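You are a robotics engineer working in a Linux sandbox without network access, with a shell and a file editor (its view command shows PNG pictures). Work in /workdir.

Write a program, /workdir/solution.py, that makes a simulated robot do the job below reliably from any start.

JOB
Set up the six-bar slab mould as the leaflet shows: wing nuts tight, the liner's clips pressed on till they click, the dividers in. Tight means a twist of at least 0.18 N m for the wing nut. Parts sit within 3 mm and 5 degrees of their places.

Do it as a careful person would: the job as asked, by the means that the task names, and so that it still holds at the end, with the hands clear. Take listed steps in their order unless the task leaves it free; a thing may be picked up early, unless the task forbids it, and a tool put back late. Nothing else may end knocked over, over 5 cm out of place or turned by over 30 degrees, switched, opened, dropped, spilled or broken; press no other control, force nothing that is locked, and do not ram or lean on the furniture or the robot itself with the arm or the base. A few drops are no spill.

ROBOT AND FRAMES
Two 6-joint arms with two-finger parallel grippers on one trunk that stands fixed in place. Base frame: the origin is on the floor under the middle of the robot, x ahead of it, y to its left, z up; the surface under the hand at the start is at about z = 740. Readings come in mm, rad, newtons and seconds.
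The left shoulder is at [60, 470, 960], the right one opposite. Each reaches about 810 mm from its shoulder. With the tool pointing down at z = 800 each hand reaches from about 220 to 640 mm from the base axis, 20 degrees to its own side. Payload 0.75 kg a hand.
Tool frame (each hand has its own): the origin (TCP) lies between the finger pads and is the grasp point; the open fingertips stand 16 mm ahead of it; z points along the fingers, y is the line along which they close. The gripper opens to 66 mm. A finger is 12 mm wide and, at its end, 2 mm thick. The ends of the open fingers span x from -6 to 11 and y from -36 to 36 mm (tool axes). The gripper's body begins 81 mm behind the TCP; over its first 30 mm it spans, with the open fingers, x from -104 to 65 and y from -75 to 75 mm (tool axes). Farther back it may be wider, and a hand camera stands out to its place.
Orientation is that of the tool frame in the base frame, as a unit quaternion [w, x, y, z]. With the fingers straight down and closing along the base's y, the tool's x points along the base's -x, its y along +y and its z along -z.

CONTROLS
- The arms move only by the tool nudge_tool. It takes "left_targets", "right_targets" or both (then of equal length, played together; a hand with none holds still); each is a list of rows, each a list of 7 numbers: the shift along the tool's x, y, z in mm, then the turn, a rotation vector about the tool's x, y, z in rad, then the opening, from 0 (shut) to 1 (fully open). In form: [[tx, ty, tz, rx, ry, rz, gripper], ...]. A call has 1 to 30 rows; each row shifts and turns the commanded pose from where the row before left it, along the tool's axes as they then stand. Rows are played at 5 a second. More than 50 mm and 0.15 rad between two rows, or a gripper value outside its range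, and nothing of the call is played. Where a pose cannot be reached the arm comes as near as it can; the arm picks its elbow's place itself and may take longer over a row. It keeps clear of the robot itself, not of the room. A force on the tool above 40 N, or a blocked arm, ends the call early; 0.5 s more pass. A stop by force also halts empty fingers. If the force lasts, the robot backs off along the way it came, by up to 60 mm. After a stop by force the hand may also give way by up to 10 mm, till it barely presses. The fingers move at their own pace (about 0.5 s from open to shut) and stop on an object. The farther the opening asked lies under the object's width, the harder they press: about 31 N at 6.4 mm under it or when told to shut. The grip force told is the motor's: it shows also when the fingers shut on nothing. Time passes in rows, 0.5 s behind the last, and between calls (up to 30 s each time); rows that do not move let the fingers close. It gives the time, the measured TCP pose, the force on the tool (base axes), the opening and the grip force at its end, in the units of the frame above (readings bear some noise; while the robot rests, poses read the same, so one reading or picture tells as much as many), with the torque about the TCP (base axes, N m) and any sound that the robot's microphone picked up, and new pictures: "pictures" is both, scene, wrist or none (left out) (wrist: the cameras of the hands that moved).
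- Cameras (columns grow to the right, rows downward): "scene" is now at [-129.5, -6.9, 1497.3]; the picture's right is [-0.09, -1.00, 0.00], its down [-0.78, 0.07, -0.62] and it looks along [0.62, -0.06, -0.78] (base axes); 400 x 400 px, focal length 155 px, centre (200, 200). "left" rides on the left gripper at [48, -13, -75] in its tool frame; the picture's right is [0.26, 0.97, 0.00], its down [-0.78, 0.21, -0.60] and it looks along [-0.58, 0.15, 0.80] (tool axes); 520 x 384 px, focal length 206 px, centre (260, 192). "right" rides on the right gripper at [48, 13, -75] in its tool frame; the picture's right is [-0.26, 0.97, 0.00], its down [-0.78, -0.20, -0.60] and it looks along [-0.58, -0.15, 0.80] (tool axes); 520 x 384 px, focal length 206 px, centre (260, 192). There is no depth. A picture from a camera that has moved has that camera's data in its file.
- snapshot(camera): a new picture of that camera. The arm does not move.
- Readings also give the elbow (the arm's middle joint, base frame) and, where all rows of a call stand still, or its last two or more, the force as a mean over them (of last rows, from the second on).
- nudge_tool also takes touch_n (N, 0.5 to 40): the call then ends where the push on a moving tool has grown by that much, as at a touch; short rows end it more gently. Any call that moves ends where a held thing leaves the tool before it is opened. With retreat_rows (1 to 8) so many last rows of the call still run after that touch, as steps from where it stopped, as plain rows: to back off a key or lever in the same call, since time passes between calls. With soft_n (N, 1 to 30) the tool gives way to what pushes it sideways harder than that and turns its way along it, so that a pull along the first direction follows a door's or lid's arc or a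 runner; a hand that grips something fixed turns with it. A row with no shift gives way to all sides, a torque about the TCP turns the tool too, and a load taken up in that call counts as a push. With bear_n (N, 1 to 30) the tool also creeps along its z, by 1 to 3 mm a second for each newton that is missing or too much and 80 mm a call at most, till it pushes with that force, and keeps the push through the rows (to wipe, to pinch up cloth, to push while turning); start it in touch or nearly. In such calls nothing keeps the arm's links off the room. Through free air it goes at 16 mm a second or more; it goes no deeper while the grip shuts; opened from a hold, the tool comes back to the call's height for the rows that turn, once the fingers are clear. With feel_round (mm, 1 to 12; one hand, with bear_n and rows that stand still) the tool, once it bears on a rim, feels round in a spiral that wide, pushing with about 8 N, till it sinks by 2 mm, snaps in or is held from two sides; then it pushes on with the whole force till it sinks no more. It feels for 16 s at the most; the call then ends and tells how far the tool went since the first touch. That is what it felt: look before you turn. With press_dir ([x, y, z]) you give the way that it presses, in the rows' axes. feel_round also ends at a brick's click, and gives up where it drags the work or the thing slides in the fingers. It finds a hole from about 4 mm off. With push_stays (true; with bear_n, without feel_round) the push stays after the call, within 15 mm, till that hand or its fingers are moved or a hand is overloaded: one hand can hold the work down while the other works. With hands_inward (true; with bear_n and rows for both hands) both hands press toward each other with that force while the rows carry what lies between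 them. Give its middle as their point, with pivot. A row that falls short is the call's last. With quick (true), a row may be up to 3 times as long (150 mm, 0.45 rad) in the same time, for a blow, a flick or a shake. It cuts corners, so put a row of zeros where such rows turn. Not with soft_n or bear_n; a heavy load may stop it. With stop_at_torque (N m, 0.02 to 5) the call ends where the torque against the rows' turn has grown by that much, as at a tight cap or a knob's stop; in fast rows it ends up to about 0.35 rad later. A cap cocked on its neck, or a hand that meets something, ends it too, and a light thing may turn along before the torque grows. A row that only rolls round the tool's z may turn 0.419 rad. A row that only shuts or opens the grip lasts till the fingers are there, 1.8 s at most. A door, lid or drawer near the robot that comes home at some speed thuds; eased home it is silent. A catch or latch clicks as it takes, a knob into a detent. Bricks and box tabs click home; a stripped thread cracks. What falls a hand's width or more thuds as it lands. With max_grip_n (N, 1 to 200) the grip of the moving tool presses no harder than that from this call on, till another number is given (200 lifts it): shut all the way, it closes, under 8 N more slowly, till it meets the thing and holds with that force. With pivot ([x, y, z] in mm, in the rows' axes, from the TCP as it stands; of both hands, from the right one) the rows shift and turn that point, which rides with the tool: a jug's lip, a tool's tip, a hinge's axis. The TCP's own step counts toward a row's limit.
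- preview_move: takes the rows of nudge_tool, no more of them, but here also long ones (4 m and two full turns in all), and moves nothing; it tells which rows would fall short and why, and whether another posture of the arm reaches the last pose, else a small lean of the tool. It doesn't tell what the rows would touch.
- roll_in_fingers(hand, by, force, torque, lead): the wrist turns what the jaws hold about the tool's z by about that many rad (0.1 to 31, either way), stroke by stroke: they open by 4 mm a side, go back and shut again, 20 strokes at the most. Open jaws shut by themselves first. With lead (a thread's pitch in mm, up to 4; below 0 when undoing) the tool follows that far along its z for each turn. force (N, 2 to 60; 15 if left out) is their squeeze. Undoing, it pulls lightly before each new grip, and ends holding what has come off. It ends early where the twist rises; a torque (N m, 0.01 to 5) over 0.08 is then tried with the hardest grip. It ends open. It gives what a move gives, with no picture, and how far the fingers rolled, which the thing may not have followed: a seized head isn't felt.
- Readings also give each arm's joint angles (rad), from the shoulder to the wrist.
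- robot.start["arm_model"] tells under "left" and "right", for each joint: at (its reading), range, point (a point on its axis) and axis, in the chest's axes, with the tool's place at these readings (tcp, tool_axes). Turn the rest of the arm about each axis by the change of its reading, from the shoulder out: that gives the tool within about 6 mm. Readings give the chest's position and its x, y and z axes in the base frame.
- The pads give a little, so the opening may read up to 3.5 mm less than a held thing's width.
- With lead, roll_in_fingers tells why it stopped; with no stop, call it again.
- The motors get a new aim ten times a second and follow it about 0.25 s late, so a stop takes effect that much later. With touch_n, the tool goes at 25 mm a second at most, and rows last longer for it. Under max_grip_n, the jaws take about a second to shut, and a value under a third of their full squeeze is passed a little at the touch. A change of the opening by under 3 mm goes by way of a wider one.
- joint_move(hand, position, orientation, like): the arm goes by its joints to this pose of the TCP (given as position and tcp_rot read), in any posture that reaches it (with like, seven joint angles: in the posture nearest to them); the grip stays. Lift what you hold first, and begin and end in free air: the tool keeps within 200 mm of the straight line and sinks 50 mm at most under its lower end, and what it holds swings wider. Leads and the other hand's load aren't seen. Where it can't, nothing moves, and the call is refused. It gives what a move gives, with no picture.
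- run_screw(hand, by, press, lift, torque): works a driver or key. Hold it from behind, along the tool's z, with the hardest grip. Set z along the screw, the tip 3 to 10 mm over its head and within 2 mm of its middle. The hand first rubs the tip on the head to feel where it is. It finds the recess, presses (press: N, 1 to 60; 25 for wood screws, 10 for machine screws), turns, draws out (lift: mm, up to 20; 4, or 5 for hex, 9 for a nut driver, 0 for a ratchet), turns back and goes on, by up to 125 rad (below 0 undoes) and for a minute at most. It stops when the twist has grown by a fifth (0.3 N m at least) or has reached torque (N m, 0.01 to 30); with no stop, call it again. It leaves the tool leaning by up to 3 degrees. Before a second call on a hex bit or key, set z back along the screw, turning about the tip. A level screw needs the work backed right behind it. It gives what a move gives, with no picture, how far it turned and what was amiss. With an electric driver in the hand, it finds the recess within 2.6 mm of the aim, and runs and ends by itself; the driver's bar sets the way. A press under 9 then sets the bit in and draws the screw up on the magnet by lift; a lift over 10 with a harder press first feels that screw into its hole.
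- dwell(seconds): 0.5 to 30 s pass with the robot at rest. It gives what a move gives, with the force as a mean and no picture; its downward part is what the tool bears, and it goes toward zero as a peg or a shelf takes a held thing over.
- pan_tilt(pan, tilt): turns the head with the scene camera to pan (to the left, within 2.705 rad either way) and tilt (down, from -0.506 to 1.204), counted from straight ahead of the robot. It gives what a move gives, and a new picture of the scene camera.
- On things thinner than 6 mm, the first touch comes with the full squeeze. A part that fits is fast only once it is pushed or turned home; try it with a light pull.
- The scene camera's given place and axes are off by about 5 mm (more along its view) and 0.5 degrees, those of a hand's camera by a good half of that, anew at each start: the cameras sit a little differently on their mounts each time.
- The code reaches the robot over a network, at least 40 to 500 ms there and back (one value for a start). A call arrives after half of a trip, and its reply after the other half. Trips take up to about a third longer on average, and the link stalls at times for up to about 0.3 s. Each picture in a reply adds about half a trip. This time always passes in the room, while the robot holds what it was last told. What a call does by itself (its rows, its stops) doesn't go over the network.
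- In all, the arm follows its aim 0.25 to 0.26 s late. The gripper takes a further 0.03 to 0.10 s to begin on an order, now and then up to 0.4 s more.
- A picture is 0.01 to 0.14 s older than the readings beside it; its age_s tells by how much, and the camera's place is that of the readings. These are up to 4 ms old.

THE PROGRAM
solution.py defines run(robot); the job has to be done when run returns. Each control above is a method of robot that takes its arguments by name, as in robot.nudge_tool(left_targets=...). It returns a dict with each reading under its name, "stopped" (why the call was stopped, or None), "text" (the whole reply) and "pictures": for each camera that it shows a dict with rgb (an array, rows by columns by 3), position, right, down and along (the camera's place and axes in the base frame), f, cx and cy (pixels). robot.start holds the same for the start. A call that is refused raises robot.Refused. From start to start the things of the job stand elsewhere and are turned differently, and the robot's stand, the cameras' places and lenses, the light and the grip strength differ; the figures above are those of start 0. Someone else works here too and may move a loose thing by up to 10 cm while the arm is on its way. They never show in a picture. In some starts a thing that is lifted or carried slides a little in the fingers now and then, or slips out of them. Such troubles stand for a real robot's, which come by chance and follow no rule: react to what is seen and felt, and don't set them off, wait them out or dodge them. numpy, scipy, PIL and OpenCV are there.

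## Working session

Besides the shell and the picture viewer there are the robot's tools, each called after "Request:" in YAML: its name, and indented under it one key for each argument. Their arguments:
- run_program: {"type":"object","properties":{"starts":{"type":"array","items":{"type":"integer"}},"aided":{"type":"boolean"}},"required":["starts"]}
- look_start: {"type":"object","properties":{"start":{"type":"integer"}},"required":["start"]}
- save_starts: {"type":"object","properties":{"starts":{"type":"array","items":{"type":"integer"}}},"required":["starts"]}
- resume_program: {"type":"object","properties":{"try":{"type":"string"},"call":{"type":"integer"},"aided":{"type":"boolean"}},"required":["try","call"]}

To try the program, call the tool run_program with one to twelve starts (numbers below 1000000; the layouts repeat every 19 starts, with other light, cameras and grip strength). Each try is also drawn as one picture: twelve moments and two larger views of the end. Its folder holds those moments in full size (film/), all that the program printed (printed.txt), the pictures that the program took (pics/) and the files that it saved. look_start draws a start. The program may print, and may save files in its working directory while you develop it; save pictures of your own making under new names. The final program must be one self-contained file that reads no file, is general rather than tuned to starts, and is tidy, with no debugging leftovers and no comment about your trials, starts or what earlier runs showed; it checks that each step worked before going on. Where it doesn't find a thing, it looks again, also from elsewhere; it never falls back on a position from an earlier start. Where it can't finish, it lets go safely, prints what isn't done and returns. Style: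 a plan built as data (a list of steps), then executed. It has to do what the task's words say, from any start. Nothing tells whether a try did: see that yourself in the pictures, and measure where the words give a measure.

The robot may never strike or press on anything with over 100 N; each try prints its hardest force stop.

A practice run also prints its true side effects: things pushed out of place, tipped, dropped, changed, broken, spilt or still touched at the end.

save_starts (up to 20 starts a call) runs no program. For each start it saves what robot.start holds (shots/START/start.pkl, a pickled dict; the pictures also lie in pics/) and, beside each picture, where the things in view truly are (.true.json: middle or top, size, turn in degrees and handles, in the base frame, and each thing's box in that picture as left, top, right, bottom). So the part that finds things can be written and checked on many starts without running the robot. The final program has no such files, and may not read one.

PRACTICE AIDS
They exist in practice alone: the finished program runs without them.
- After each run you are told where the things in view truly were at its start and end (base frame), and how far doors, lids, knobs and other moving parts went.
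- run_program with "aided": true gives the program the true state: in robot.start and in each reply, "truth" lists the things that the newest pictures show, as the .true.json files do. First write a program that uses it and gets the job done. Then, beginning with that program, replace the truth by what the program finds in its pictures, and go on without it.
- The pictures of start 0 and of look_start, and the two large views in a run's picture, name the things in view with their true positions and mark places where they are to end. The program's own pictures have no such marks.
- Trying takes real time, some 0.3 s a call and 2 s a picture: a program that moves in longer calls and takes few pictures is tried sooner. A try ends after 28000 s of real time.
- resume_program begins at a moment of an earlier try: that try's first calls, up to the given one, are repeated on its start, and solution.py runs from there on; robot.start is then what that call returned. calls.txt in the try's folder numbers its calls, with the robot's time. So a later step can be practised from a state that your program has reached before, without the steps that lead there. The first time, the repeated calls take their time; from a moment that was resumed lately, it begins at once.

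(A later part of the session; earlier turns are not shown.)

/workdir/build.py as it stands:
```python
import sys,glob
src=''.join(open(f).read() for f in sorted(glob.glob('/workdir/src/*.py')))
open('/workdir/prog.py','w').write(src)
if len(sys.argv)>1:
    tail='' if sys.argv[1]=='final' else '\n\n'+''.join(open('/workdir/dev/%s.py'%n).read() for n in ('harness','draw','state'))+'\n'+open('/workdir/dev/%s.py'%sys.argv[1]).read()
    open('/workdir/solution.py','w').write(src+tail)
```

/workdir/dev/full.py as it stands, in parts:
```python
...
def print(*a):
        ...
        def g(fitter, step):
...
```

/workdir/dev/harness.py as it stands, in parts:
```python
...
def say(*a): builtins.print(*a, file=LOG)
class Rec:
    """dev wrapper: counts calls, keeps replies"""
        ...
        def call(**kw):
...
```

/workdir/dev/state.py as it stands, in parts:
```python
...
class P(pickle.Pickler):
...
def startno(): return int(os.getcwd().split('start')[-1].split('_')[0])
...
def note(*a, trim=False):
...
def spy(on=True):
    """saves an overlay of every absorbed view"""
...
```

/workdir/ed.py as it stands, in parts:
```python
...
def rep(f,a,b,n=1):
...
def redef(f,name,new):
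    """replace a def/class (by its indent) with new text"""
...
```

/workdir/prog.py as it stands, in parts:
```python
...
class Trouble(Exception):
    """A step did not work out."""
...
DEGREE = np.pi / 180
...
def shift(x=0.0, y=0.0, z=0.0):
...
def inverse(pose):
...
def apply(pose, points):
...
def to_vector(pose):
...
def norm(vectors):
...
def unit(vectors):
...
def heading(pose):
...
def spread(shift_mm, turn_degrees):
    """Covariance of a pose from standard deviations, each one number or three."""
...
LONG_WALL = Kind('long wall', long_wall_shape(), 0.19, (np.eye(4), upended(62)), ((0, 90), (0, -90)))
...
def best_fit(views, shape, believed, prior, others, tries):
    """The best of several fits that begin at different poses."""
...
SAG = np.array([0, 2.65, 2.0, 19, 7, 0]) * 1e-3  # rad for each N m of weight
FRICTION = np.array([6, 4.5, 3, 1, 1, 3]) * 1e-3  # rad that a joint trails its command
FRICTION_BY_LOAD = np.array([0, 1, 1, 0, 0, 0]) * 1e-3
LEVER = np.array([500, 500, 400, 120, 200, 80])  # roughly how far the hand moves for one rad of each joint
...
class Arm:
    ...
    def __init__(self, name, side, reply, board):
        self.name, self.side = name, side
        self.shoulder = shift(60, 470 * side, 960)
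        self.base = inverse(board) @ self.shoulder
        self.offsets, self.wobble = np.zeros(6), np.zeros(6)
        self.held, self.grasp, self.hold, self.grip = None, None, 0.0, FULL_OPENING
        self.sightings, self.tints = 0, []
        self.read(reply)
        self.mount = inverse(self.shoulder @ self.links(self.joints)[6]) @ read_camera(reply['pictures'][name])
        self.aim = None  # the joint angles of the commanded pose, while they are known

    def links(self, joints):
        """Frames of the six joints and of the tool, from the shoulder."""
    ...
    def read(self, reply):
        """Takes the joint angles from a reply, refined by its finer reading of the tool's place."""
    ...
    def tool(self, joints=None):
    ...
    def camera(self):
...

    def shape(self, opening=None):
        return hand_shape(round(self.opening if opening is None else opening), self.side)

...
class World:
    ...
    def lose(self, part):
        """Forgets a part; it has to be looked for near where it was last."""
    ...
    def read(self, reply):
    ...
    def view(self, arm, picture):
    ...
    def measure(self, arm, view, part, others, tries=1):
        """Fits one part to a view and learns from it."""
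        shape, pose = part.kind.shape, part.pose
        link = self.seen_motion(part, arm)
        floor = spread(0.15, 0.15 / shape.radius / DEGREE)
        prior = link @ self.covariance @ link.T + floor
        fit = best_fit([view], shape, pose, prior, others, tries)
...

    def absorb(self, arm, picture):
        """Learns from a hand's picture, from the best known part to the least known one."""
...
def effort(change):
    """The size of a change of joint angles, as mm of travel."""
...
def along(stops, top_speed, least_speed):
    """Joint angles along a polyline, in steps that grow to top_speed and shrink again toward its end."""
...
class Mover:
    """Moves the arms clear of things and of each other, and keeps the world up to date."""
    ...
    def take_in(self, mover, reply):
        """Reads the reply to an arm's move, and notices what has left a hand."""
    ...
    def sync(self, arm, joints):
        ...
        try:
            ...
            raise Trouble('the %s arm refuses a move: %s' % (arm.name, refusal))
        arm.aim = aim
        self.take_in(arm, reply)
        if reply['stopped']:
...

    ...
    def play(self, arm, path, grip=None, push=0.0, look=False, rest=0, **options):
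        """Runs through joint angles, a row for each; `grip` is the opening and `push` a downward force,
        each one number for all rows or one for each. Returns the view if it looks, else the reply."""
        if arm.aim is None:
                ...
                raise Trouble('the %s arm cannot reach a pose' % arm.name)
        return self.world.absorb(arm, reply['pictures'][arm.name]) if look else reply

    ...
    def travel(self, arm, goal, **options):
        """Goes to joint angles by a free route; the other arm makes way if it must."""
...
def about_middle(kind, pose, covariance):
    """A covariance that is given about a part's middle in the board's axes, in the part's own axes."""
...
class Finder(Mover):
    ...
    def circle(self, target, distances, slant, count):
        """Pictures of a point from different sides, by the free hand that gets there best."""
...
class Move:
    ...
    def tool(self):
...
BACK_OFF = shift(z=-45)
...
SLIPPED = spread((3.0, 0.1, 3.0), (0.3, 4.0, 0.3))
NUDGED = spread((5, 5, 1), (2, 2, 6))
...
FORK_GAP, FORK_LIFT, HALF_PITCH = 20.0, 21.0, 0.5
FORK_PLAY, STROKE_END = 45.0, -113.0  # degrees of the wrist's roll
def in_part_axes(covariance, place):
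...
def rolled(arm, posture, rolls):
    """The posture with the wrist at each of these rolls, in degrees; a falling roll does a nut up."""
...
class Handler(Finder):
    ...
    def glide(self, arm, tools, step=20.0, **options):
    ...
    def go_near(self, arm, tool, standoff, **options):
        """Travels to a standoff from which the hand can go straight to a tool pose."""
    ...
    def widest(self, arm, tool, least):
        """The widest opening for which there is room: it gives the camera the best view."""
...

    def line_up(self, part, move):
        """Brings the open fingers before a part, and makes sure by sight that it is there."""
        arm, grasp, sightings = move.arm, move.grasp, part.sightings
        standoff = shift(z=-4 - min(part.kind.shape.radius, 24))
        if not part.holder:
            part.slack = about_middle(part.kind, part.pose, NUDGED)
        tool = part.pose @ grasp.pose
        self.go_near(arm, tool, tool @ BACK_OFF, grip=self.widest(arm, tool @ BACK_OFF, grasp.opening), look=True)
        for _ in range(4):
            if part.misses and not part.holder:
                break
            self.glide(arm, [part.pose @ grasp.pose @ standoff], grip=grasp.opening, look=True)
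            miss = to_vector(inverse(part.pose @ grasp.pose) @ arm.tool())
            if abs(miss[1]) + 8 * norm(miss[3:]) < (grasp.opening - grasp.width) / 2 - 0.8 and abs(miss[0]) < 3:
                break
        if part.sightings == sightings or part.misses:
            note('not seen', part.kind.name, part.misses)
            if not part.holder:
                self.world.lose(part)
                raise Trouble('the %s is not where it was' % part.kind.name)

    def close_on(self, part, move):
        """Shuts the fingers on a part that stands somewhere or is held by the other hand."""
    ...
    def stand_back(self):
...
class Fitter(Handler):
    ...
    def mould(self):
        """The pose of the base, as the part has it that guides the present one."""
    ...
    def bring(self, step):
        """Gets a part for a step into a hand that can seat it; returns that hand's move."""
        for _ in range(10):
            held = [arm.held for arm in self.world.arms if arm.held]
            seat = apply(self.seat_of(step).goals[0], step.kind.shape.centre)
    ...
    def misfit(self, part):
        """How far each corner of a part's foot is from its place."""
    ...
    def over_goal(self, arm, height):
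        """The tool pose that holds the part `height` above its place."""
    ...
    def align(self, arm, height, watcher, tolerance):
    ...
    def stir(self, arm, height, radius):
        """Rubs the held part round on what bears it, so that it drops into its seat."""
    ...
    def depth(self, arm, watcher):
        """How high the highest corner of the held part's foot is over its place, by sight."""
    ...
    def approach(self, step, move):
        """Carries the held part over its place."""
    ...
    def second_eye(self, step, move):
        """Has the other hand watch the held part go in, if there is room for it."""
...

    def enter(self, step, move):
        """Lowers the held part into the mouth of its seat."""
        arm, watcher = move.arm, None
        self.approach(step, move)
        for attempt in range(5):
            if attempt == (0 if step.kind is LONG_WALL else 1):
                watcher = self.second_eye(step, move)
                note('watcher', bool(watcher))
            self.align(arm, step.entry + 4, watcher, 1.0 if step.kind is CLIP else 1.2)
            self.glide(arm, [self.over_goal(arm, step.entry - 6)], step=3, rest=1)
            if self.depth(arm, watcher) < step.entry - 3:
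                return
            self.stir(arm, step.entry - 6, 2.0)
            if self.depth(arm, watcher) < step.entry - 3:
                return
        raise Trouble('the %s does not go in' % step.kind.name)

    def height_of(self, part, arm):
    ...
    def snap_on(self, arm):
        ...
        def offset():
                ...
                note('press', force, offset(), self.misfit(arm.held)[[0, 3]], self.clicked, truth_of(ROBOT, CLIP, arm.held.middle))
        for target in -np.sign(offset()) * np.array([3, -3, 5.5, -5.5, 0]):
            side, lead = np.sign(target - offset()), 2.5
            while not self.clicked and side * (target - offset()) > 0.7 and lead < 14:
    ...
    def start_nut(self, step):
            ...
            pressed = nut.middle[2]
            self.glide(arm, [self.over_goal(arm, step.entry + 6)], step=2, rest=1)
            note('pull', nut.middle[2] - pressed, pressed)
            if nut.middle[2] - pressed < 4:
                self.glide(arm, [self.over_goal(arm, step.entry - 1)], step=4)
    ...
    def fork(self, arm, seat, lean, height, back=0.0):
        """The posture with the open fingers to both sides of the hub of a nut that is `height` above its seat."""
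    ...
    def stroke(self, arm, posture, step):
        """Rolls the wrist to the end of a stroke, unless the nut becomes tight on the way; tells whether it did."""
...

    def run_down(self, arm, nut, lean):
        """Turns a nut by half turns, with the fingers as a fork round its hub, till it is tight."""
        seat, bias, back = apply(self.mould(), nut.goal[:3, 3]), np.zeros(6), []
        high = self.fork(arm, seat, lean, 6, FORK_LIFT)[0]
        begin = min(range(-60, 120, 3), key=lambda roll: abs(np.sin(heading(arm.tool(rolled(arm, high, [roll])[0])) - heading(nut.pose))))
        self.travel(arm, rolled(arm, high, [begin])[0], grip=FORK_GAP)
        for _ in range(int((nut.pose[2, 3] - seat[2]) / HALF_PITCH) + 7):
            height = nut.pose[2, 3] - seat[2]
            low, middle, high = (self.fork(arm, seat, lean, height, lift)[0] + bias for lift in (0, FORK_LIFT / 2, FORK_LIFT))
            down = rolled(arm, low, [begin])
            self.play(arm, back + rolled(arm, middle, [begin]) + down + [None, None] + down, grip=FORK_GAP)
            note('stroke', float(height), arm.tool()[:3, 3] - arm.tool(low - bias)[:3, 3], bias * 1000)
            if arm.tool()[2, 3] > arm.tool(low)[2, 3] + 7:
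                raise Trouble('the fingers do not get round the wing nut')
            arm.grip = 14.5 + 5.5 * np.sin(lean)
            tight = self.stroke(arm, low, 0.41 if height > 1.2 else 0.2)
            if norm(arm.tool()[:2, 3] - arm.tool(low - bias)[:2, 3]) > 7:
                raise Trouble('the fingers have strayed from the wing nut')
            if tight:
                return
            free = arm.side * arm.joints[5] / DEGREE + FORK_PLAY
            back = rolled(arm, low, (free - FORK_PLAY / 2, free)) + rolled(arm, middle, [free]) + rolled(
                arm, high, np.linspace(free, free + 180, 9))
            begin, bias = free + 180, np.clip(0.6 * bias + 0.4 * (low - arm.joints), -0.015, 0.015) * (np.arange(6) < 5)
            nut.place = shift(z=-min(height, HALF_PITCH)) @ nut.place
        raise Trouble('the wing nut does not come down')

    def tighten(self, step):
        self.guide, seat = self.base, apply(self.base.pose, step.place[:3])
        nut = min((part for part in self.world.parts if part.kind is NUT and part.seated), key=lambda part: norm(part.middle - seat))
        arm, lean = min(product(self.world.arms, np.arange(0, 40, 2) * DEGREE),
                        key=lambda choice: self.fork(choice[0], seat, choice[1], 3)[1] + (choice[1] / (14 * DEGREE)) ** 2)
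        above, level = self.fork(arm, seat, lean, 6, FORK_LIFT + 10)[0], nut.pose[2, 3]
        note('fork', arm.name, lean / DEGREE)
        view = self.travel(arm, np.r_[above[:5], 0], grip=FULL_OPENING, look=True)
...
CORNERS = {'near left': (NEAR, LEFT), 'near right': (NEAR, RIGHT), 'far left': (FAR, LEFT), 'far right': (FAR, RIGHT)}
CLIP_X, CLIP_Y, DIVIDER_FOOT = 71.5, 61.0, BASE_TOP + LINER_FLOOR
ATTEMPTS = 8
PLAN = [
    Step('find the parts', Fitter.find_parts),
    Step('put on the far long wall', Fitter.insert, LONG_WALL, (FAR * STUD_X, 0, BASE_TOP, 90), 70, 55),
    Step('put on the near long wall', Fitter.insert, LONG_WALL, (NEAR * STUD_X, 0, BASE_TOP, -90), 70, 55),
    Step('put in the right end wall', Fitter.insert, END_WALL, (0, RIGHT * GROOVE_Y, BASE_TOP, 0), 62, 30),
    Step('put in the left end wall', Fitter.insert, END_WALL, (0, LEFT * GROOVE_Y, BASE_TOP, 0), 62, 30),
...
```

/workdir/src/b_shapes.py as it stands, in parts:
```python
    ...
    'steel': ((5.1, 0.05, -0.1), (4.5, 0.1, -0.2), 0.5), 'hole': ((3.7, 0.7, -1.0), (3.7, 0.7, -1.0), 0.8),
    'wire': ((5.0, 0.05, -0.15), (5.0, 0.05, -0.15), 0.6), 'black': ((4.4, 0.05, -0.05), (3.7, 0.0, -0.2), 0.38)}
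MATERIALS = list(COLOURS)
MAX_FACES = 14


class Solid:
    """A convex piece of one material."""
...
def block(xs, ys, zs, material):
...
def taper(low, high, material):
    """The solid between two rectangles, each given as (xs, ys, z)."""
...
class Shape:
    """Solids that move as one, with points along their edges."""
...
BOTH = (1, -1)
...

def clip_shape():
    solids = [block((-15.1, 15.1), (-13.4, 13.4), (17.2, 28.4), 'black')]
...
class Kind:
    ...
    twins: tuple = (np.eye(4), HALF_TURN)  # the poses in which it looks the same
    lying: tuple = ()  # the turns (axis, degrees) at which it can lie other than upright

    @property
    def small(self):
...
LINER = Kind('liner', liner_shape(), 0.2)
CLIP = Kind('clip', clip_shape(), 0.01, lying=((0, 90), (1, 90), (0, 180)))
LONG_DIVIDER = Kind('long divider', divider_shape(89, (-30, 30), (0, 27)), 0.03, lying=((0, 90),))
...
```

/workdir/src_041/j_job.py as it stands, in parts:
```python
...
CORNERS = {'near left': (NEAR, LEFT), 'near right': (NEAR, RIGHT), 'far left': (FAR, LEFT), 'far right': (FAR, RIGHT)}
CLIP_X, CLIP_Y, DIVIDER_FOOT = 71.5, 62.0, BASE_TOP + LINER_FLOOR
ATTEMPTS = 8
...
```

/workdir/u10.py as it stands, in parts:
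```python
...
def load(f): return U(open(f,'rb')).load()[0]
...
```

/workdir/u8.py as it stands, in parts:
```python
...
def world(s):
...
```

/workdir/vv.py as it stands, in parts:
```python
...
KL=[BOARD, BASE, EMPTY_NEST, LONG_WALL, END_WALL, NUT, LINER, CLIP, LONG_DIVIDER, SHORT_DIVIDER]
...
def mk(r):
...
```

```bash
cd /workdir && nproc && rm -f offclip && python3 - <<'E'
from ed import *
# drift
rep('d_',"FRICTION = np.array([6, 4.5, 3, 1, 1, 3])","FRICTION = np.array([5, 4.7, 3.5, 1.5, 2, 6])")
rep('d_',"""        self.aim = None  # the joint angles of the commanded pose, while they are known
""","""        self.aim = None  # the joint angles of the commanded pose, while they are known
        self.drift = np.zeros(6)  # how far they have been found to stray since the last absolute move
""")
rep('d_',"""    def shape(self, opening=None):""","""    def trim(self, joints):
        \"\"\"The commanded pose drifts from call to call. Learns how far, after a move to `joints` through free air.\"\"\"
        change = 0.4 * (self.joints - joints)
        self.aim, self.drift = self.aim + change, self.drift + change
        if norm(change * LEVER) > 6 or norm(self.drift * LEVER) > 14:
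            self.aim = None

    def shape(self, opening=None):""")
rep('f_',"""        arm.aim = aim
        self.take_in(arm, reply)""","""        arm.aim, arm.drift = aim, np.zeros(6)
        self.take_in(arm, reply)""")
rep('f_',"""        return self.world.absorb(arm, reply['pictures'][arm.name]) if look else reply""",
"""        if look:
            arm.trim(before)
            return self.world.absorb(arm, reply['pictures'][arm.name])
        return None""")
rep('f_',"Returns the view if it looks, else the reply.","With `look` it ends in free air and returns the view.")
# clip model
redef('b_','clip_shape','''def clip_shape(wire=None):
    """With `wire`, half the thickness of its bright handles, it is the shape as it shows from close by."""
    solids = [block((-15.3, 15.3), (-13.7, 13.7), (17.5, 28.5), 'black')]
    for s in BOTH:
        hip, knee, toe = (((-16, 16), (s * (outer - 1.4), s * outer), z) for outer, z in ((13.75, 17.5), (14.1, 5.5), (15.5, 0)))
        solids += [taper(knee, hip, 'black'), taper(toe, knee, 'black')]
        bends = np.array([(-9, 4.7), (-4.1, 17.5), (-6.6, 26), (-5.3, 26.9), (5.3, 26.9), (6.6, 26), (4.1, 17.5), (9, 4.7)])
        for ends in (bends[[i, i + 1]] for i in (0, 1, 3, 5, 6) if wire):
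            across = unit(ends[1] - ends[0])[::-1] * (wire, -wire)
            solids.append(Solid([(x, s * (14.5 + 0.6 * abs(k)), z) for k in (-1, 0, 1) for x, z in ends + k * across], 'wire'))
    return Shape(solids)
''')
rep('b_',"""    lying: tuple = ()  # the turns (axis, degrees) at which it can lie other than upright
""","""    lying: tuple = ()  # the turns (axis, degrees) at which it can lie other than upright
    close_up: Shape = None  # with details that show only from close by
""")
rep('b_',"lying=((0, 90), (1, 90), (0, 180)))","lying=((0, 90), (1, 90), (0, 180)), close_up=clip_shape(0.72))")
rep('e_',"""        shape, pose = part.kind.shape, part.pose
""","""        close = norm(part.middle - view.camera[:3, 3]) < 125
        shape, pose = close and part.kind.close_up or part.kind.shape, part.pose
""")
rep('j_',"71.5, 61.0","71.5, 62.0")
E
python3 build.py; export OMP_NUM_THREADS=1; sed -i 's/^p=pickle.load.*ims=\[\]/sh=CLIP.close_up; ims=[]/; s/(.041_start34.,513,560)/("041_start34",524,570)/' z9.py; python3 z9.py; cat w4.py | head -30
```

```text
2
34 524 logged [ 0. -0. -0.] | 0.92 183 [ 0.1 -0.3 -0.9] | 0.91 234 [ 0.4 -0.3 -0.3]
34 525 logged [ 0. -0. -0.] | 0.38 185 [ 0.7 -0.9  0.5] | 0.46 237 [ 0.7 -0.8  0.4]
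34 526 logged [-2.5  0.5  0.2] | 0.48 182 [-3.1  0.6 -0.4] | 0.47 237 [-2.4  0.3 -0.6]
34 527 logged [-2.5  0.5  0.2] | 0.53 184 [-3.8  0.9 -0.7] | 0.46 240 [-3.8  0.8 -1. ]
34 528 logged [-2.5  0.5  0.2] | 0.53 184 [-4.3  1.  -0.8] | 0.46 236 [ 1.1 -1.   0.4]
34 530 logged [-4.8  1.2 -1.2] | 0.44 186 [-1.8  0.1 -0.9] | 0.50 242 [-0.8  0.6  1. ]
34 532 logged [-3.7  0.7 -1.3] | 0.63 183 [-0.6 -0.7 -1.3] | 0.59 238 [-0.7 -0.7 -1.6]
34 534 logged [ 0.2 -0.8 -0.8] | 0.49 183 [-4.9  0.9 -2.4] | 0.45 236 [ 0.2 -1.  -1.4]
34 536 logged [ 0.1 -0.6 -0.7] | 0.46 182 [-4.5  0.8 -2.3] | 0.45 237 [ 0.1 -0.6 -0.6]
34 538 logged [-0.1 -0.6 -0.8] | 0.52 188 [-8.9  2.5 -3. ] | 0.46 236 [ 0.2 -1.  -1.2]
34 541 logged [-7.   2.1 -1.8] | 0.49 181 [-0.6 -0.5 -0.9] | 0.54 235 [-0.4 -0.6 -1.1]
34 544 logged [-7.9  2.3 -2.6] | 0.48 182 [-0.4 -0.7 -1.6] | 0.54 239 [-0.5 -0.7 -1.7]
34 546 logged [-7.5  2.1 -2.6] | 0.47 184 [-0.7 -0.7 -1.7] | 0.52 240 [-0.6 -0.7 -1.7]
34 548 logged [-6.6  1.7 -2.3] | 0.47 183 [-0.3 -0.8 -1.7] | 0.52 237 [-0.5 -0.7 -1.6]
34 550 logged [-6.1  1.5 -2.2] | 0.52 183 [-5.9  1.3 -2.5] | 0.51 237 [-0.6 -0.7 -1.7]
34 553 logged [-6.   1.4 -2.5] | 0.46 187 [-0.5 -0.7 -1.7] | 0.52 237 [-0.3 -0.8 -1.7]
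34 556 logged [-3.4  0.5 -1.9] | 0.51 184 [-0.7 -0.7 -1.8] | 0.54 239 [-0.6 -0.7 -1.9]
34 558 logged [-7.2  2.  -2.5] | 0.47 186 [-1.4 -0.4 -1.9] | 0.50 236 [-0.7 -0.7 -1.8]
34 560 logged [-6.8  1.8 -2.4] | 0.55 184 [-6.6  1.5 -2.8] | 0.48 241 [0.1 0.3 1.1]
34 562 logged [-6.3  1.6 -2.3] | 0.54 185 [-6.1  1.3 -2.7] | 0.48 238 [ 0.  -0.9 -1.7]
34 565 logged [-5.8  1.3 -2.5] | 0.51 190 [-6.4  1.5 -2.9] | 0.54 241 [-0.7 -0.7 -1.9]
34 568 logged [-1.1  0.1 -3.2] | 0.48 182 [-0.8 -0.7 -1.9] | 0.55 238 [-0.7 -0.7 -2. ]
34 570 logged [-7.2  1.9 -2.6] | 0.53 157 [10.9  8.5  7.6] | 0.50 243 [-0.7 -0.6 -2. ]
37 483 logged [0. 0. 0.] | 0.86 184 [ 0.3 -0.4 -0.5] | 0.88 237 [ 0.2 -0.4 -0.8]
37 485 logged [-1.   0.2 -0.2] | 0.53 184 [ 0.5 -0.8 -0.3] | 0.55 233 [ 0.2 -0.7 -0.4]
37 486 logged [-1.   0.2 -0.2] | 0.52 161 [ 1.9 11.6 -0.3] | 0.43 235 [-1.4 -0.1 -1.3]
37 487 logged [-4.8  1.9 -1.6] | 0.49 192 [-5.   1.8 -2.3] | 0.45 235 [ 0.3 -0.7 -0.4]
37 488 logged [-4.5  1.7 -1.5] | 0.53 158 [-0.3  9.8 -5.6] | 0.45 234 [ 0.1 -0.6 -0.6]
37 490 logged [-3.1  1.1 -1. ] | 0.45 151 [ 1.6 -1.4 -0.1] | 0.49 204 [ 1.5 -1.4 -0.1]
37 492 logged [-3.1  1.1 -1. ] | 0.43 157 [ 3.7 12.6  7.5] | 0.44 208 [ 1.3 -1.2 -0.2]
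37 494 logged [-6.4  2.7 -5.6] | 0.57 156 [ 1.5 12.5  1.4] | 0.42 237 [-4.2  1.1 -2.7]
37 496 logged [-3.5  1.2 -1.5] | 0.56 189 [-3.2  0.7 -2.1] | 0.53 237 [-3.1  0.6 -2.4]
37 498 logged [-8.   3.3 -3. ] | 0.57 163 [-0.4 10.2 -4.8] | 0.47 241 [-0.  -0.8 -1.2]
37 501 logged [-8.   3.3 -3. ] | 0.39 159 [ 4.7 12.2  7.6] | 0.46 194 [ 0.2 -0.8 -0.9]
37 504 logged [-8.   3.3 -3. ] | 0.42 159 [-2.9 15.1  2.8] | 0.49 187 [ 0.2 -1.  -1.2]
37 506 logged [-4.4  9.2 -2.3] | 0.40 158 [ 5.6 12.2  8.8] | 0.47 191 [ 1.  -1.4 -0.8]
37 508 logged [-4.5  9.2 -2.4] | 0.41 158 [ 4.7 12.3  7.7] | 0.46 192 [ 0.4 -1.  -0.8]
37 510 logged [-4.5  9.2 -2.4] | 0.40 157 [ 8.8 10.2  9.1] | 0.48 196 [-0.1 -0.7 -1.1]
37 560 logged [-0.  0. -0.] | 0.73  64 [-0.5 -1.2 -1.2] | 0.62 139 [-1.8  0.4 -4. ]
37 561 logged [0. 0. 0.] | 0.68 163 [ 2.3 -4.7  9.7] | 0.61 141 [-1.5 -0.1 -2.9]
37 562 logged [-0.4  0.7 -0.4] | 0.68  65 [-0.9 -1.1 -1.6] | 0.66 136 [-2.4 -0.4 -4.8]
37 564 logged [-2.4 -3.2 -6.9] | 0.74  65 [-1.1  0.1 -1.6] | 0.77 138 [-1.9  0.3 -3.3]
37 566 logged [-2.8 -4.  -7.3] | 0.69  63 [-1.3 -0.7 -1.5] | 0.69 133 [-1.6 -0.9 -1.9]
37 568 logged [-2.3 -0.7 -3.4] | 0.78  64 [-1.3 -1.  -1.4] | 0.79 132 [ 0.2 -0.9  1.8]
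37 570 logged [-2.3 -0.2 -3.3] | 0.84 120 [-3.  -6.4 -7.8] | 0.84 133 [ 0.1 -1.2  1.2]
37 573 logged [-2.1  0.8 -3.1] | 0.65  63 [-1.4 -1.4 -1.9] | 0.72 132 [ 0.4 -1.2  2. ]
37 618 logged [0. 0. 0.] | 0.73 202 [-0.  -0.1 -0.1] | 0.70 230 [ 0.1  0.  -0.3]
37 620 logged [-0.   0.   0.1] | 0.69 199 [-0.1 -0.2 -0.1] | 0.66 224 [ 0.5  0.6 -0.9]
37 621 logged [-0.   0.   0.1] | 0.69 197 [ 0.3  0.4 -0.7] | 0.68 236 [ 0.4  1.2 -0.3]
37 622 logged [-0.   0.   0.1] | 0.70 195 [ 0.2  0.3 -0.8] | 0.68 230 [ 0.2  0.2 -0.5]
37 623 logged [-0.   0.   0.1] | 0.73 201 [ 0.1 -0.1 -0.2] | 0.70 230 [ 0.2  0.2 -0.4]
37 625 logged [-0.   0.1  0.2] | 0.67 193 [0.  0.  0.2] | 0.61 230 [ 0.2  0.3 -0.2]
37 627 logged [-0.1 -0.   0.2] | 0.71 206 [0.1 1.4 0.3] | 0.66 224 [ 0.4  0.6 -0.8]
37 629 logged [-0.1 -0.1  0.2] | 0.68 201 [ 0.1 -0.1 -0.3] | 0.67 231 [ 0.3  0.2 -0.9]
37 631 logged [-0.1 -0.1  0.2] | 0.70 199 [ 0.1  0.7 -0.2] | 0.68 234 [ 0.4  1.  -0.3]
37 633 logged [-0.1 -0.2  0.1] | 0.73 197 [ 0.1 -0.  -0.5] | 0.71 236 [ 0.4  1.  -0.4]
37 636 logged [-0.1 -0.   0.2] | 0.72 201 [ 0.1  0.1 -0.2] | 0.69 228 [0.4 1.6 0. ]
37 639 logged [-0.1 -0.1  0.3] | 0.73 204 [ 0.2  1.1 -0. ] | 0.71 231 [ 0.5  1.4 -0.1]
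from dv import *
for s in eval(sys.argv[1]):
    V=views(s); things=[(BOARD.shape,np.eye(4)),(BASE.shape,shift(BASE_X))]; print('==',s)
    for name in ('long wall','end wall','small liner','long divider','short divider','liner clip','wing nut'):
        k=KINDS[name]; T=[t for t in truths(s) if t['name']==name]; t0=time.time(); out=[]
        for f in find(V,k,things,WORK_AREA,len(T)):
            c=apply(f.pose,k.shape.centre); t=min(T,key=lambda t:norm(t['c']-c)); d=norm((t['c']-c)); m=360 if k is LONG_WALL else 180
            y=(heading(f.pose)/DEGREE-t['yaw']+m/2)%m-m/2; r=np.degrees(np.arccos(f.pose[2,2]))
            if k is LONG_WALL and r>170: y=(y+360)%360-180
            if 'wall' in name and r>170: r=180-r
            if len(sys.argv)>2 or d>2.5 or abs(y)>3 or abs(r-t['tilt'])>5: out.append('%.2f '%f.share+('d%.0f y%+.0f r%.0f/%.0f'%(d,y,r,t['tilt']) if d<30 else 'X(%d,%d)'%(c[0],c[1])))
            things.append((k.shape,f.pose))
        n=sum(x[0] is k.shape for x in things)
        if out or n!=len(T) or time.time()-t0>8: print(' %-8s %3.0fs'%(name[:8],time.time()-t0),n,' | '.join(out))
```

```bash
cd /workdir && export OMP_NUM_THREADS=1; python3 - <<'E'
from ed import *
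rep('b_',"((13.75, 17.5), (14.1, 5.5), (15.5, 0))","((13.7, 17.5), (14.1, 5.5), (15.5, 0))")
E
python3 build.py; cat > z10.py <<'E'
from vv import *
D=[]
for run,lo,hi in(('041_start34',524,570),('042_start37',483,510),('042_start37',462,468),('041_start20',612,630),('041_start34',471,480)):
    R=[r for r in pickle.load(open('/tmp/R_%s.pkl'%run,'rb')) if lo<=r[0]<=hi]; place=None; G=[]
    for r in R[::2]:
        held=[T for k,T,h,g in r[6] if h==r[1] and KL[k] is CLIP]
        if not held: continue
        v,parts=mk(r); T=held[0]; tool=r[7]
        if place is None: place=inverse(tool)@T
        G.append((v,tool,place,[(k.shape,U) for k,U,_,_ in parts if U is not T]))
    D.append(G)
for w in (None,.6,.72,.85,1.):
    sh=clip_shape(w); out=''
    for G in D:
        F=[best_fit([v],sh,tool@place,in_part_axes(SLIPPED+spread(.5,.5),place),o,4) for v,tool,place,o in G]
        E=np.array([to_vector(inverse(g[1]@g[2])@f.pose)[1:4]*[1,1,57] for g,f in zip(G,F)])
        out+=' | %.2f %.2f %d %s'%(np.mean([f.share for f in F]),min(f.share for f in F),F[0].count,E.std(0).round(1))
    print(w,out)
E
python3 z10.py
```

```text
None  | 0.62 0.55 123 [2.4 0.8 0.9] | 0.55 0.43 125 [2.9 1.4 1.5] | 0.83 0.81 124 [0.3 0.1 0.1] | 0.83 0.73 129 [1.  0.4 2.2] | 0.56 0.41 131 [3.2 1.1 1.2]
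0.6  | 0.58 0.51 192 [1.6 0.6 0.6] | 0.55 0.47 191 [1.4 0.6 0.6] | 0.78 0.70 198 [1.2 0.4 1.4] | 0.68 0.61 207 [1.8 0.5 1.2] | 0.58 0.51 197 [5.7 1.2 3.8]
0.72  | 0.55 0.47 193 [2.8 1.1 0.9] | 0.54 0.46 191 [1.6 0.7 0.6] | 0.77 0.70 199 [1.1 0.4 1.4] | 0.65 0.58 206 [1.6 0.4 1. ] | 0.47 0.39 202 [0.6 0.9 1.4]
0.85  | 0.51 0.42 197 [2.8 1.  0.9] | 0.51 0.45 193 [1.8 0.8 0.7] | 0.73 0.69 199 [1.1 0.4 1.4] | 0.63 0.54 206 [1.7 0.4 1.3] | 0.49 0.41 201 [4.7 1.2 2.1]
1.0  | 0.47 0.38 201 [3.  1.1 0.9] | 0.46 0.39 201 [3.  1.4 1.2] | 0.67 0.64 204 [1.4 0.5 1.5] | 0.60 0.54 211 [1.6 0.4 1.2] | 0.45 0.37 202 [1.1 0.5 2. ]
```

```bash
cd /workdir && export OMP_NUM_THREADS=1; python3 - <<'E'
from ed import *
rep('b_',"""    'wire': ((5.0, 0.05, -0.15), (5.0, 0.05, -0.15), 0.6), 'black': ((4.4, 0.05, -0.05), (3.7, 0.0, -0.2), 0.38)}""","""    'black': ((4.4, 0.05, -0.05), (3.7, 0.0, -0.2), 0.38), 'gloss': ((4.2, 0.05, -0.1), (3.7, 0.2, -0.4), 0.7),
    'wire': ((5.0, 0.1, -0.25), (5.0, 0.1, -0.25), 0.7)}""")
redef('b_','clip_shape','''def clip_shape(close):
    """From close by its sides mirror what is near, and its wire handles show."""
    coat = 'gloss' if close else 'black'
    bends = np.array([(-9, 4.7), (-4.1, 17.5), (-6.6, 26), (-5.3, 26.9), (5.3, 26.9), (6.6, 26), (4.1, 17.5), (9, 4.7)])
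    solids = [block((-15.3, 15.3), (-13.7, 13.7), (17.5, 28.5), coat)]
    for s in BOTH:
        hip, knee, toe = (((-16, 16), (s * (outer - 1.4), s * outer), z) for outer, z in ((13.7, 17.5), (14.1, 5.5), (15.5, 0)))
        solids += [taper(knee, hip, coat), taper(toe, knee, coat)]
        for ends in (bends[[i, i + 1]] for i in (0, 1, 3, 5, 6) if close):
            across = unit(ends[1] - ends[0])[::-1] * (WR, -WR)
            solids.append(Solid([(x, s * (14.5 + 0.6 * abs(k)), z) for k in (-1, 0, 1) for x, z in ends + k * across], 'wire'))
    return Shape(solids)
''')
rep('b_',"clip_shape(), 0.01","clip_shape(False), 0.01")
rep('b_',"clip_shape(0.72)","clip_shape(True)")
rep('b_',"MAX_FACES = 14","MAX_FACES = 14\nWR = 0.6")
E
python3 build.py; sed -i 's/(None,.6,.72,.85,1.)/(None,.5,.6,.7,.8)/; s/sh=clip_shape(w)/prog.WR=w; sh=clip_shape(bool(w))/' z10.py; python3 z10.py
```

```text
None  | 0.62 0.55 123 [2.4 0.8 0.9] | 0.55 0.43 125 [2.9 1.4 1.5] | 0.83 0.81 124 [0.3 0.1 0.1] | 0.83 0.73 129 [1.  0.4 2.2] | 0.56 0.41 131 [3.2 1.1 1.2]
0.5  | 0.76 0.69 195 [1.  0.5 0.7] | 0.76 0.71 189 [1.4 0.6 0.6] | 0.85 0.81 198 [1.2 0.4 1.4] | 0.83 0.77 206 [0.9 0.2 1.2] | 0.70 0.65 201 [1.8 0.6 2.3]
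0.6  | 0.76 0.70 195 [0.5 0.3 0.8] | 0.76 0.71 191 [1.4 0.6 0.6] | 0.83 0.80 199 [1.2 0.4 1.4] | 0.82 0.76 204 [1.7 0.4 1.1] | 0.74 0.67 196 [3.8 0.7 3.4]
0.7  | 0.75 0.68 192 [0.6 0.2 0.7] | 0.76 0.71 191 [1.5 0.7 0.7] | 0.82 0.79 201 [1.  0.3 1.2] | 0.81 0.74 207 [1.7 0.4 1.2] | 0.72 0.64 196 [2.7 0.4 2.6]
0.8  | 0.74 0.65 194 [0.4 0.3 0.8] | 0.75 0.70 194 [1.2 0.6 0.5] | 0.81 0.79 202 [1.1 0.4 1.4] | 0.77 0.70 209 [1.6 1.1 3. ] | 0.65 0.56 200 [1.4 0.6 2.3]
```

```bash
cd /workdir && export OMP_NUM_THREADS=1; python3 - <<'E'
from ed import *
rep('b_',"MAX_FACES = 14\nWR = 0.6","MAX_FACES = 14")
rep('b_',"(WR, -WR)","(0.65, -0.65)")
redef('i_','line_up','''    def line_up(self, part, move):
        """Brings the open fingers before a part, and makes sure by sight that it is there."""
        arm, grasp, sightings = move.arm, move.grasp, part.sightings
        standoff = shift(z=-4 - min(part.kind.shape.radius, 24))
        if not part.holder:
            part.slack = about_middle(part.kind, part.pose, NUDGED)
        for _ in range(2):
            tool = part.pose @ grasp.pose
            self.go_near(arm, tool, tool @ BACK_OFF, grip=self.widest(arm, tool @ BACK_OFF, grasp.opening), look=True)
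            if part.sightings > sightings or part.holder:
                break
            self.circle(part.middle, (150, 200) if part.kind.small else (220, 280), 35, 2)
            note('second look', part.kind.name, part.sightings - sightings)
            if part.sightings == sightings:
                self.world.lose(part)
                raise Trouble('the %s is not where it was' % part.kind.name)
        for _ in range(4):
            self.glide(arm, [part.pose @ grasp.pose @ standoff], grip=grasp.opening, look=True)
            miss = to_vector(inverse(part.pose @ grasp.pose) @ arm.tool())
            if abs(miss[1]) + 8 * norm(miss[3:]) < (grasp.opening - grasp.width) / 2 - 0.8 and abs(miss[0]) < 3:
                break
''')
rep('i_',"for _ in range(10):\n            held","for _ in range(15):\n            held")
redef('i_','enter','''    def enter(self, step, move):
        """Lowers the held part into the mouth of its seat."""
        arm, watcher, dip = move.arm, None, 9 if step.kind is CLIP else 7
        self.approach(step, move)
        for attempt in range(5):
            if attempt == (0 if step.kind is LONG_WALL else 1):
                watcher = self.second_eye(step, move)
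                note('watcher', bool(watcher))
            self.align(arm, step.entry + 4, watcher, 1.0 if step.kind is CLIP else 1.2)
            self.glide(arm, [self.over_goal(arm, step.entry - dip)], step=3, rest=1)
            if self.depth(arm, watcher) < step.entry - dip / 2:
                return
            self.stir(arm, step.entry - dip, 2.0)
            if self.depth(arm, watcher) < step.entry - dip / 2:
                return
        raise Trouble('the %s does not go in' % step.kind.name)
''')
rep('i_',"""        for target in -np.sign(offset()) * np.array([3, -3, 5.5, -5.5, 0]):
""","""        askew = arm.held.goal[2, 2] < 0.998  # so it cannot click before it is let go
        for target in [(0, 1.5, -1.5)[arm.held.refusals % 3]] if askew else -np.sign(offset()) * np.array([3, -3, 5.5, -5.5, 0]):
""")
rep('i_',"""            self.glide(arm, [self.over_goal(arm, step.entry + 6)], step=2, rest=1)
            note('pull', nut.middle[2] - pressed, pressed)
            if nut.middle[2] - pressed < 4:""","""            self.glide(arm, [self.over_goal(arm, step.entry + 5)], step=2, push=-2.5, rest=1)
            note('pull', nut.middle[2] - pressed, pressed, self.misfit(nut).mean(0))
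            if nut.middle[2] - pressed < 4 and norm(self.misfit(nut).mean(0)[:2]) < 3:""")
redef('i_','run_down','''    def run_down(self, arm, nut, lean):
        """Turns a nut by half turns, with the fingers as a fork round its hub, till it is tight."""
        seat, back = apply(self.mould(), nut.goal[:3, 3]), []
        high = self.fork(arm, seat, lean, 6, FORK_LIFT)[0]
        begin = min(range(-60, 120, 3), key=lambda roll: abs(np.sin(heading(arm.tool(rolled(arm, high, [roll])[0])) - heading(nut.pose))))
        self.travel(arm, rolled(arm, high, [begin])[0], grip=FORK_GAP)
        for _ in range(int((nut.pose[2, 3] - seat[2]) / HALF_PITCH) + 7):
            height = nut.pose[2, 3] - seat[2]
            low, middle, high = (self.fork(arm, seat, lean, height, lift)[0] for lift in (0, FORK_LIFT / 2, FORK_LIFT))
            down, path = rolled(arm, low, [begin]), back + rolled(arm, middle, [begin])
            for lead_in in (path, []):
                self.play(arm, lead_in + down + [None, None] + down, grip=FORK_GAP)
                before = (arm.tool() - arm.tool(low))[:3, 3]
                note('stroke', float(height), before, seat - apply(self.mould(), nut.goal[:3, 3]))
                if before[2] > 7:
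                    raise Trouble('the fingers do not get round the wing nut')
                arm.trim(down[0])
                if norm(before) < 3:
                    break
            arm.grip = 14.5 + 5.5 * np.sin(lean)
            tight = self.stroke(arm, low, 0.41 if height > 1.2 else 0.2)
            after = (arm.tool() - arm.tool(low))[:3, 3]
            if norm(after[:2]) > 7:
                raise Trouble('the fingers have strayed from the wing nut')
            if tight:
                return
            free = arm.side * arm.joints[5] / DEGREE + FORK_PLAY
            back = rolled(arm, low, (free - FORK_PLAY / 2, free)) + rolled(arm, middle, [free]) + rolled(
                arm, high, np.linspace(free, free + 180, 9))
            begin = free + 180
            seat[:2] += 0.12 * (before + after)[:2]  # the nut swings the soft hand round its true axis
            nut.place = shift(z=-min(height, HALF_PITCH)) @ nut.place
        raise Trouble('the wing nut does not come down')
''')
E
cat > dev/full.py <<'E'
_run = run
def print(*a):
    say('TROUBLE' if ': ' in a[0] and not a[0].startswith('Not') else 'END', *a)
    if not ': ' in a[0] or a[0].startswith('Not'): sys.stdout.write('%s t=%.0f troubles=%d\n' % (a[0][:150], ROBOT.time, TR[0]))
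    else: TR[0] += 1
TR = [0]
class Cut(BaseException): pass
CONF = eval(open('/workdir/skip.txt').read())
def run(robot):
    global ROBOT
    ROBOT = robot = Rec(robot); spy(); conf = CONF.get(startno(), CONF.get(None, {})); drops = dict(conf.get('drop', {})); now = [None]
    def wrap(f, i):
        def g(fitter, step):
            now[0] = i
            say('STEP', step.name, '[%d %.0fs cpu %.0f]' % (robot.calls, robot.time, time.process_time()))
            with open('state_%03d.pkl' % robot.calls, 'wb') as o: P(o).dump((fitter.world, robot.calls, step.name, {}))
            TRIED[step] += 1
            if robot.time > conf.get('cap', 1900): raise Cut
            if TRIED[step] > conf.get('give', 4) or step in DEAD:
                if step.name.startswith('start'): DEAD.append(PLAN[PLAN.index(step) + 1])
                say('GIVEN UP', step.name); sys.stdout.write('gave up %s\n' % step.name); fitter.stand_back(); return None
            try: return f(fitter, step)
            except ValueError: say(traceback.format_exc()); raise
        return g
    fo = Mover.follow
    def follow(s, arm, stops, **k):
        if arm.held and drops.get(now[0]) is not None and effort(stops[-1] - stops[0]) > 100:
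            path = along(stops, 50, 18); share = drops.pop(now[0]); s.play(arm, path[:int(len(path) * share) + 1])
            say('DROP', arm.held.kind.name, arm.held.middle); s.play(arm, [None], grip=min(arm.opening + 8, 66), rest=1); s.play(arm, [None], grip=0, rest=2)
        return fo(s, arm, stops, **k)
    Mover.follow = follow
    for i, step in enumerate(PLAN): step.action = wrap(step.action, i)
    PLAN[:] = [s for i, s in enumerate(PLAN) if i not in conf.get('skip', ())]
    try: _run(robot)
    except Cut: sys.stdout.write('cut t=%.0f\n' % robot.time)
    except Exception: say(traceback.format_exc()); sys.stdout.write('crashed\n')
TRIED, DEAD = Counter(), []
E
python3 build.py full; python3 -c "
import prog
for i,s in enumerate(prog.PLAN): print(i,s.name,end='; ')"; cat u7.py u8.py; python3 -m pyflakes prog.py 2>/dev/null | grep -v "'note'\|ROBOT\|truth_of" | head
```

```text
0 find the parts; 1 put on the far long wall; 2 put on the near long wall; 3 put in the right end wall; 4 put in the left end wall; 5 start the near left wing nut; 6 tighten the near left wing nut; 7 start the near right wing nut; 8 tighten the near right wing nut; 9 start the far left wing nut; 10 tighten the far left wing nut; 11 start the far right wing nut; 12 tighten the far right wing nut; 13 put in the liner; 14 press on the far right clip; 15 press on the far left clip; 16 press on the near right clip; 17 press on the near left clip; 18 put in the long divider; 19 put in the left short divider; 20 put in the right short divider; 21 check the mould; from dv import *
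from u8 import desc,world
for s in eval(sys.argv[1]):
    print('== layout',s,BOARDS[s]); w,f=world(s)
    for st in PLAN:
        if not st.kind or st.name.startswith('tighten'): continue
        t0=time.time(); seat=f.seat_of(st); c=[(Planner(w,p).way(seat),p) for p in w.parts if p.kind is st.kind and not p.seated]; ok=[x for x in c if x[0]]
        if not ok: print('  ',st.name,'NO WAY',[(p.middle.round(),len(Planner(w,p).picks())) for _,p in c]); p=c[0][1]; p.place=seat.goals[0]; p.seated=True; continue
        (cost,take,stop,pl),p=min(ok,key=lambda x:x[0][0]); m=p.middle.round(); p.place=pl.pose; p.seated=True
        if len(sys.argv)<3 or cost>float(sys.argv[2]): print('  %-19s %4.1f'%(st.name[6:],cost),m,desc(take),'|',stop and '%s t%d %s'%(stop.pose[:3,3].round(),np.degrees(np.arccos(stop.pose[2,2])),desc(stop)),'|',desc(pl),'%d/%d %.1fs'%(len(ok),len(c),time.time()-t0))
from dv import *
def desc(m):
    T=m.tool; q,c=m.arm.solve(T); g=m.grasp.pose; return '%s w%d x%+d ln%d az%d cam%+.1f c%.1f e%d'%(m.arm.name[0],m.grasp.width,g[0,3]+16*g[0,2],np.degrees(np.arccos(-T[2,2])),np.degrees(np.arctan2(T[1,2],T[0,2])),T[2,0],m.cost,m.early)
def world(s):
    d=pickle.load(open(f'shots/{s}/start.pkl','rb')); w=World(d,shift(*BOARDS[s],749)); w.surveyed=True; f=Fitter(None,w)
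    for t in truths(s):
        if t['name'] in KINDS:
            T=truepose(t)
            if t['name']=='long wall' and t['tilt']>80: T=frame(None,t['c'])@turn(2,t['yaw']*DEGREE)@turn(0,np.pi/2)@shift(z=-31)
            elif t['tilt']>3:
                k=KINDS[t['name']]; fs=find(views(s),k,w.things(),t['c'][:2,None]+(-25,25),1); 
                T=identify(views(s),k,fs[0].pose,w.things(),1).pose; print('   odd',t['name'],t['tilt'],np.degrees(np.arccos(T[2,2])).round())
            w.add(KINDS[t['name']],T,spread(1,1))
    return w,f
```

```bash
cd /workdir && cat skip.txt && wc -l src/*.py && ls runs | tail -8 && cat dev/full.py && cat build.py
```

```text
{}
    98 src/a_geometry.py
   209 src/b_shapes.py
   233 src/c_vision.py
   124 src/d_arm.py
   232 src/e_world.py
   218 src/f_moves.py
   303 src/g_find.py
   329 src/h_plan.py
   604 src/i_skills.py
    56 src/j_job.py
  2406 total
039_start18
039_start9
040_start10
040_start18
041_start20
041_start34
042_start22
042_start37
_run = run
def print(*a):
    say('TROUBLE' if ': ' in a[0] and not a[0].startswith('Not') else 'END', *a)
    if not ': ' in a[0] or a[0].startswith('Not'): sys.stdout.write('%s t=%.0f troubles=%d\n' % (a[0][:150], ROBOT.time, TR[0]))
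    else: TR[0] += 1
TR = [0]
class Cut(BaseException): pass
CONF = eval(open('/workdir/skip.txt').read())
def run(robot):
    global ROBOT
    ROBOT = robot = Rec(robot); spy(); conf = CONF.get(startno(), CONF.get(None, {})); drops = dict(conf.get('drop', {})); now = [None]
    def wrap(f, i):
        def g(fitter, step):
            now[0] = i
            say('STEP', step.name, '[%d %.0fs cpu %.0f]' % (robot.calls, robot.time, time.process_time()))
            with open('state_%03d.pkl' % robot.calls, 'wb') as o: P(o).dump((fitter.world, robot.calls, step.name, {}))
            TRIED[step] += 1
            if robot.time > conf.get('cap', 1900): raise Cut
            if TRIED[step] > conf.get('give', 4) or step in DEAD:
                if step.name.startswith('start'): DEAD.append(PLAN[PLAN.index(step) + 1])
                say('GIVEN UP', step.name); sys.stdout.write('gave up %s\n' % step.name); fitter.stand_back(); return None
            try: return f(fitter, step)
            except ValueError: say(traceback.format_exc()); raise
        return g
    fo = Mover.follow
    def follow(s, arm, stops, **k):
        if arm.held and drops.get(now[0]) is not None and effort(stops[-1] - stops[0]) > 100:
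            path = along(stops, 50, 18); share = drops.pop(now[0]); s.play(arm, path[:int(len(path) * share) + 1])
            say('DROP', arm.held.kind.name, arm.held.middle); s.play(arm, [None], grip=min(arm.opening + 8, 66), rest=1); s.play(arm, [None], grip=0, rest=2)
        return fo(s, arm, stops, **k)
    Mover.follow = follow
    for i, step in enumerate(PLAN): step.action = wrap(step.action, i)
    PLAN[:] = [s for i, s in enumerate(PLAN) if i not in conf.get('skip', ())]
    try: _run(robot)
    except Cut: sys.stdout.write('cut t=%.0f\n' % robot.time)
    except Exception: say(traceback.format_exc()); sys.stdout.write('crashed\n')
TRIED, DEAD = Counter(), []
import sys,glob
src=''.join(open(f).read() for f in sorted(glob.glob('/workdir/src/*.py')))
open('/workdir/prog.py','w').write(src)
if len(sys.argv)>1:
    tail='' if sys.argv[1]=='final' else '\n\n'+''.join(open('/workdir/dev/%s.py'%n).read() for n in ('harness','draw','state'))+'\n'+open('/workdir/dev/%s.py'%sys.argv[1]).read()
    open('/workdir/solution.py','w').write(src+tail)
```

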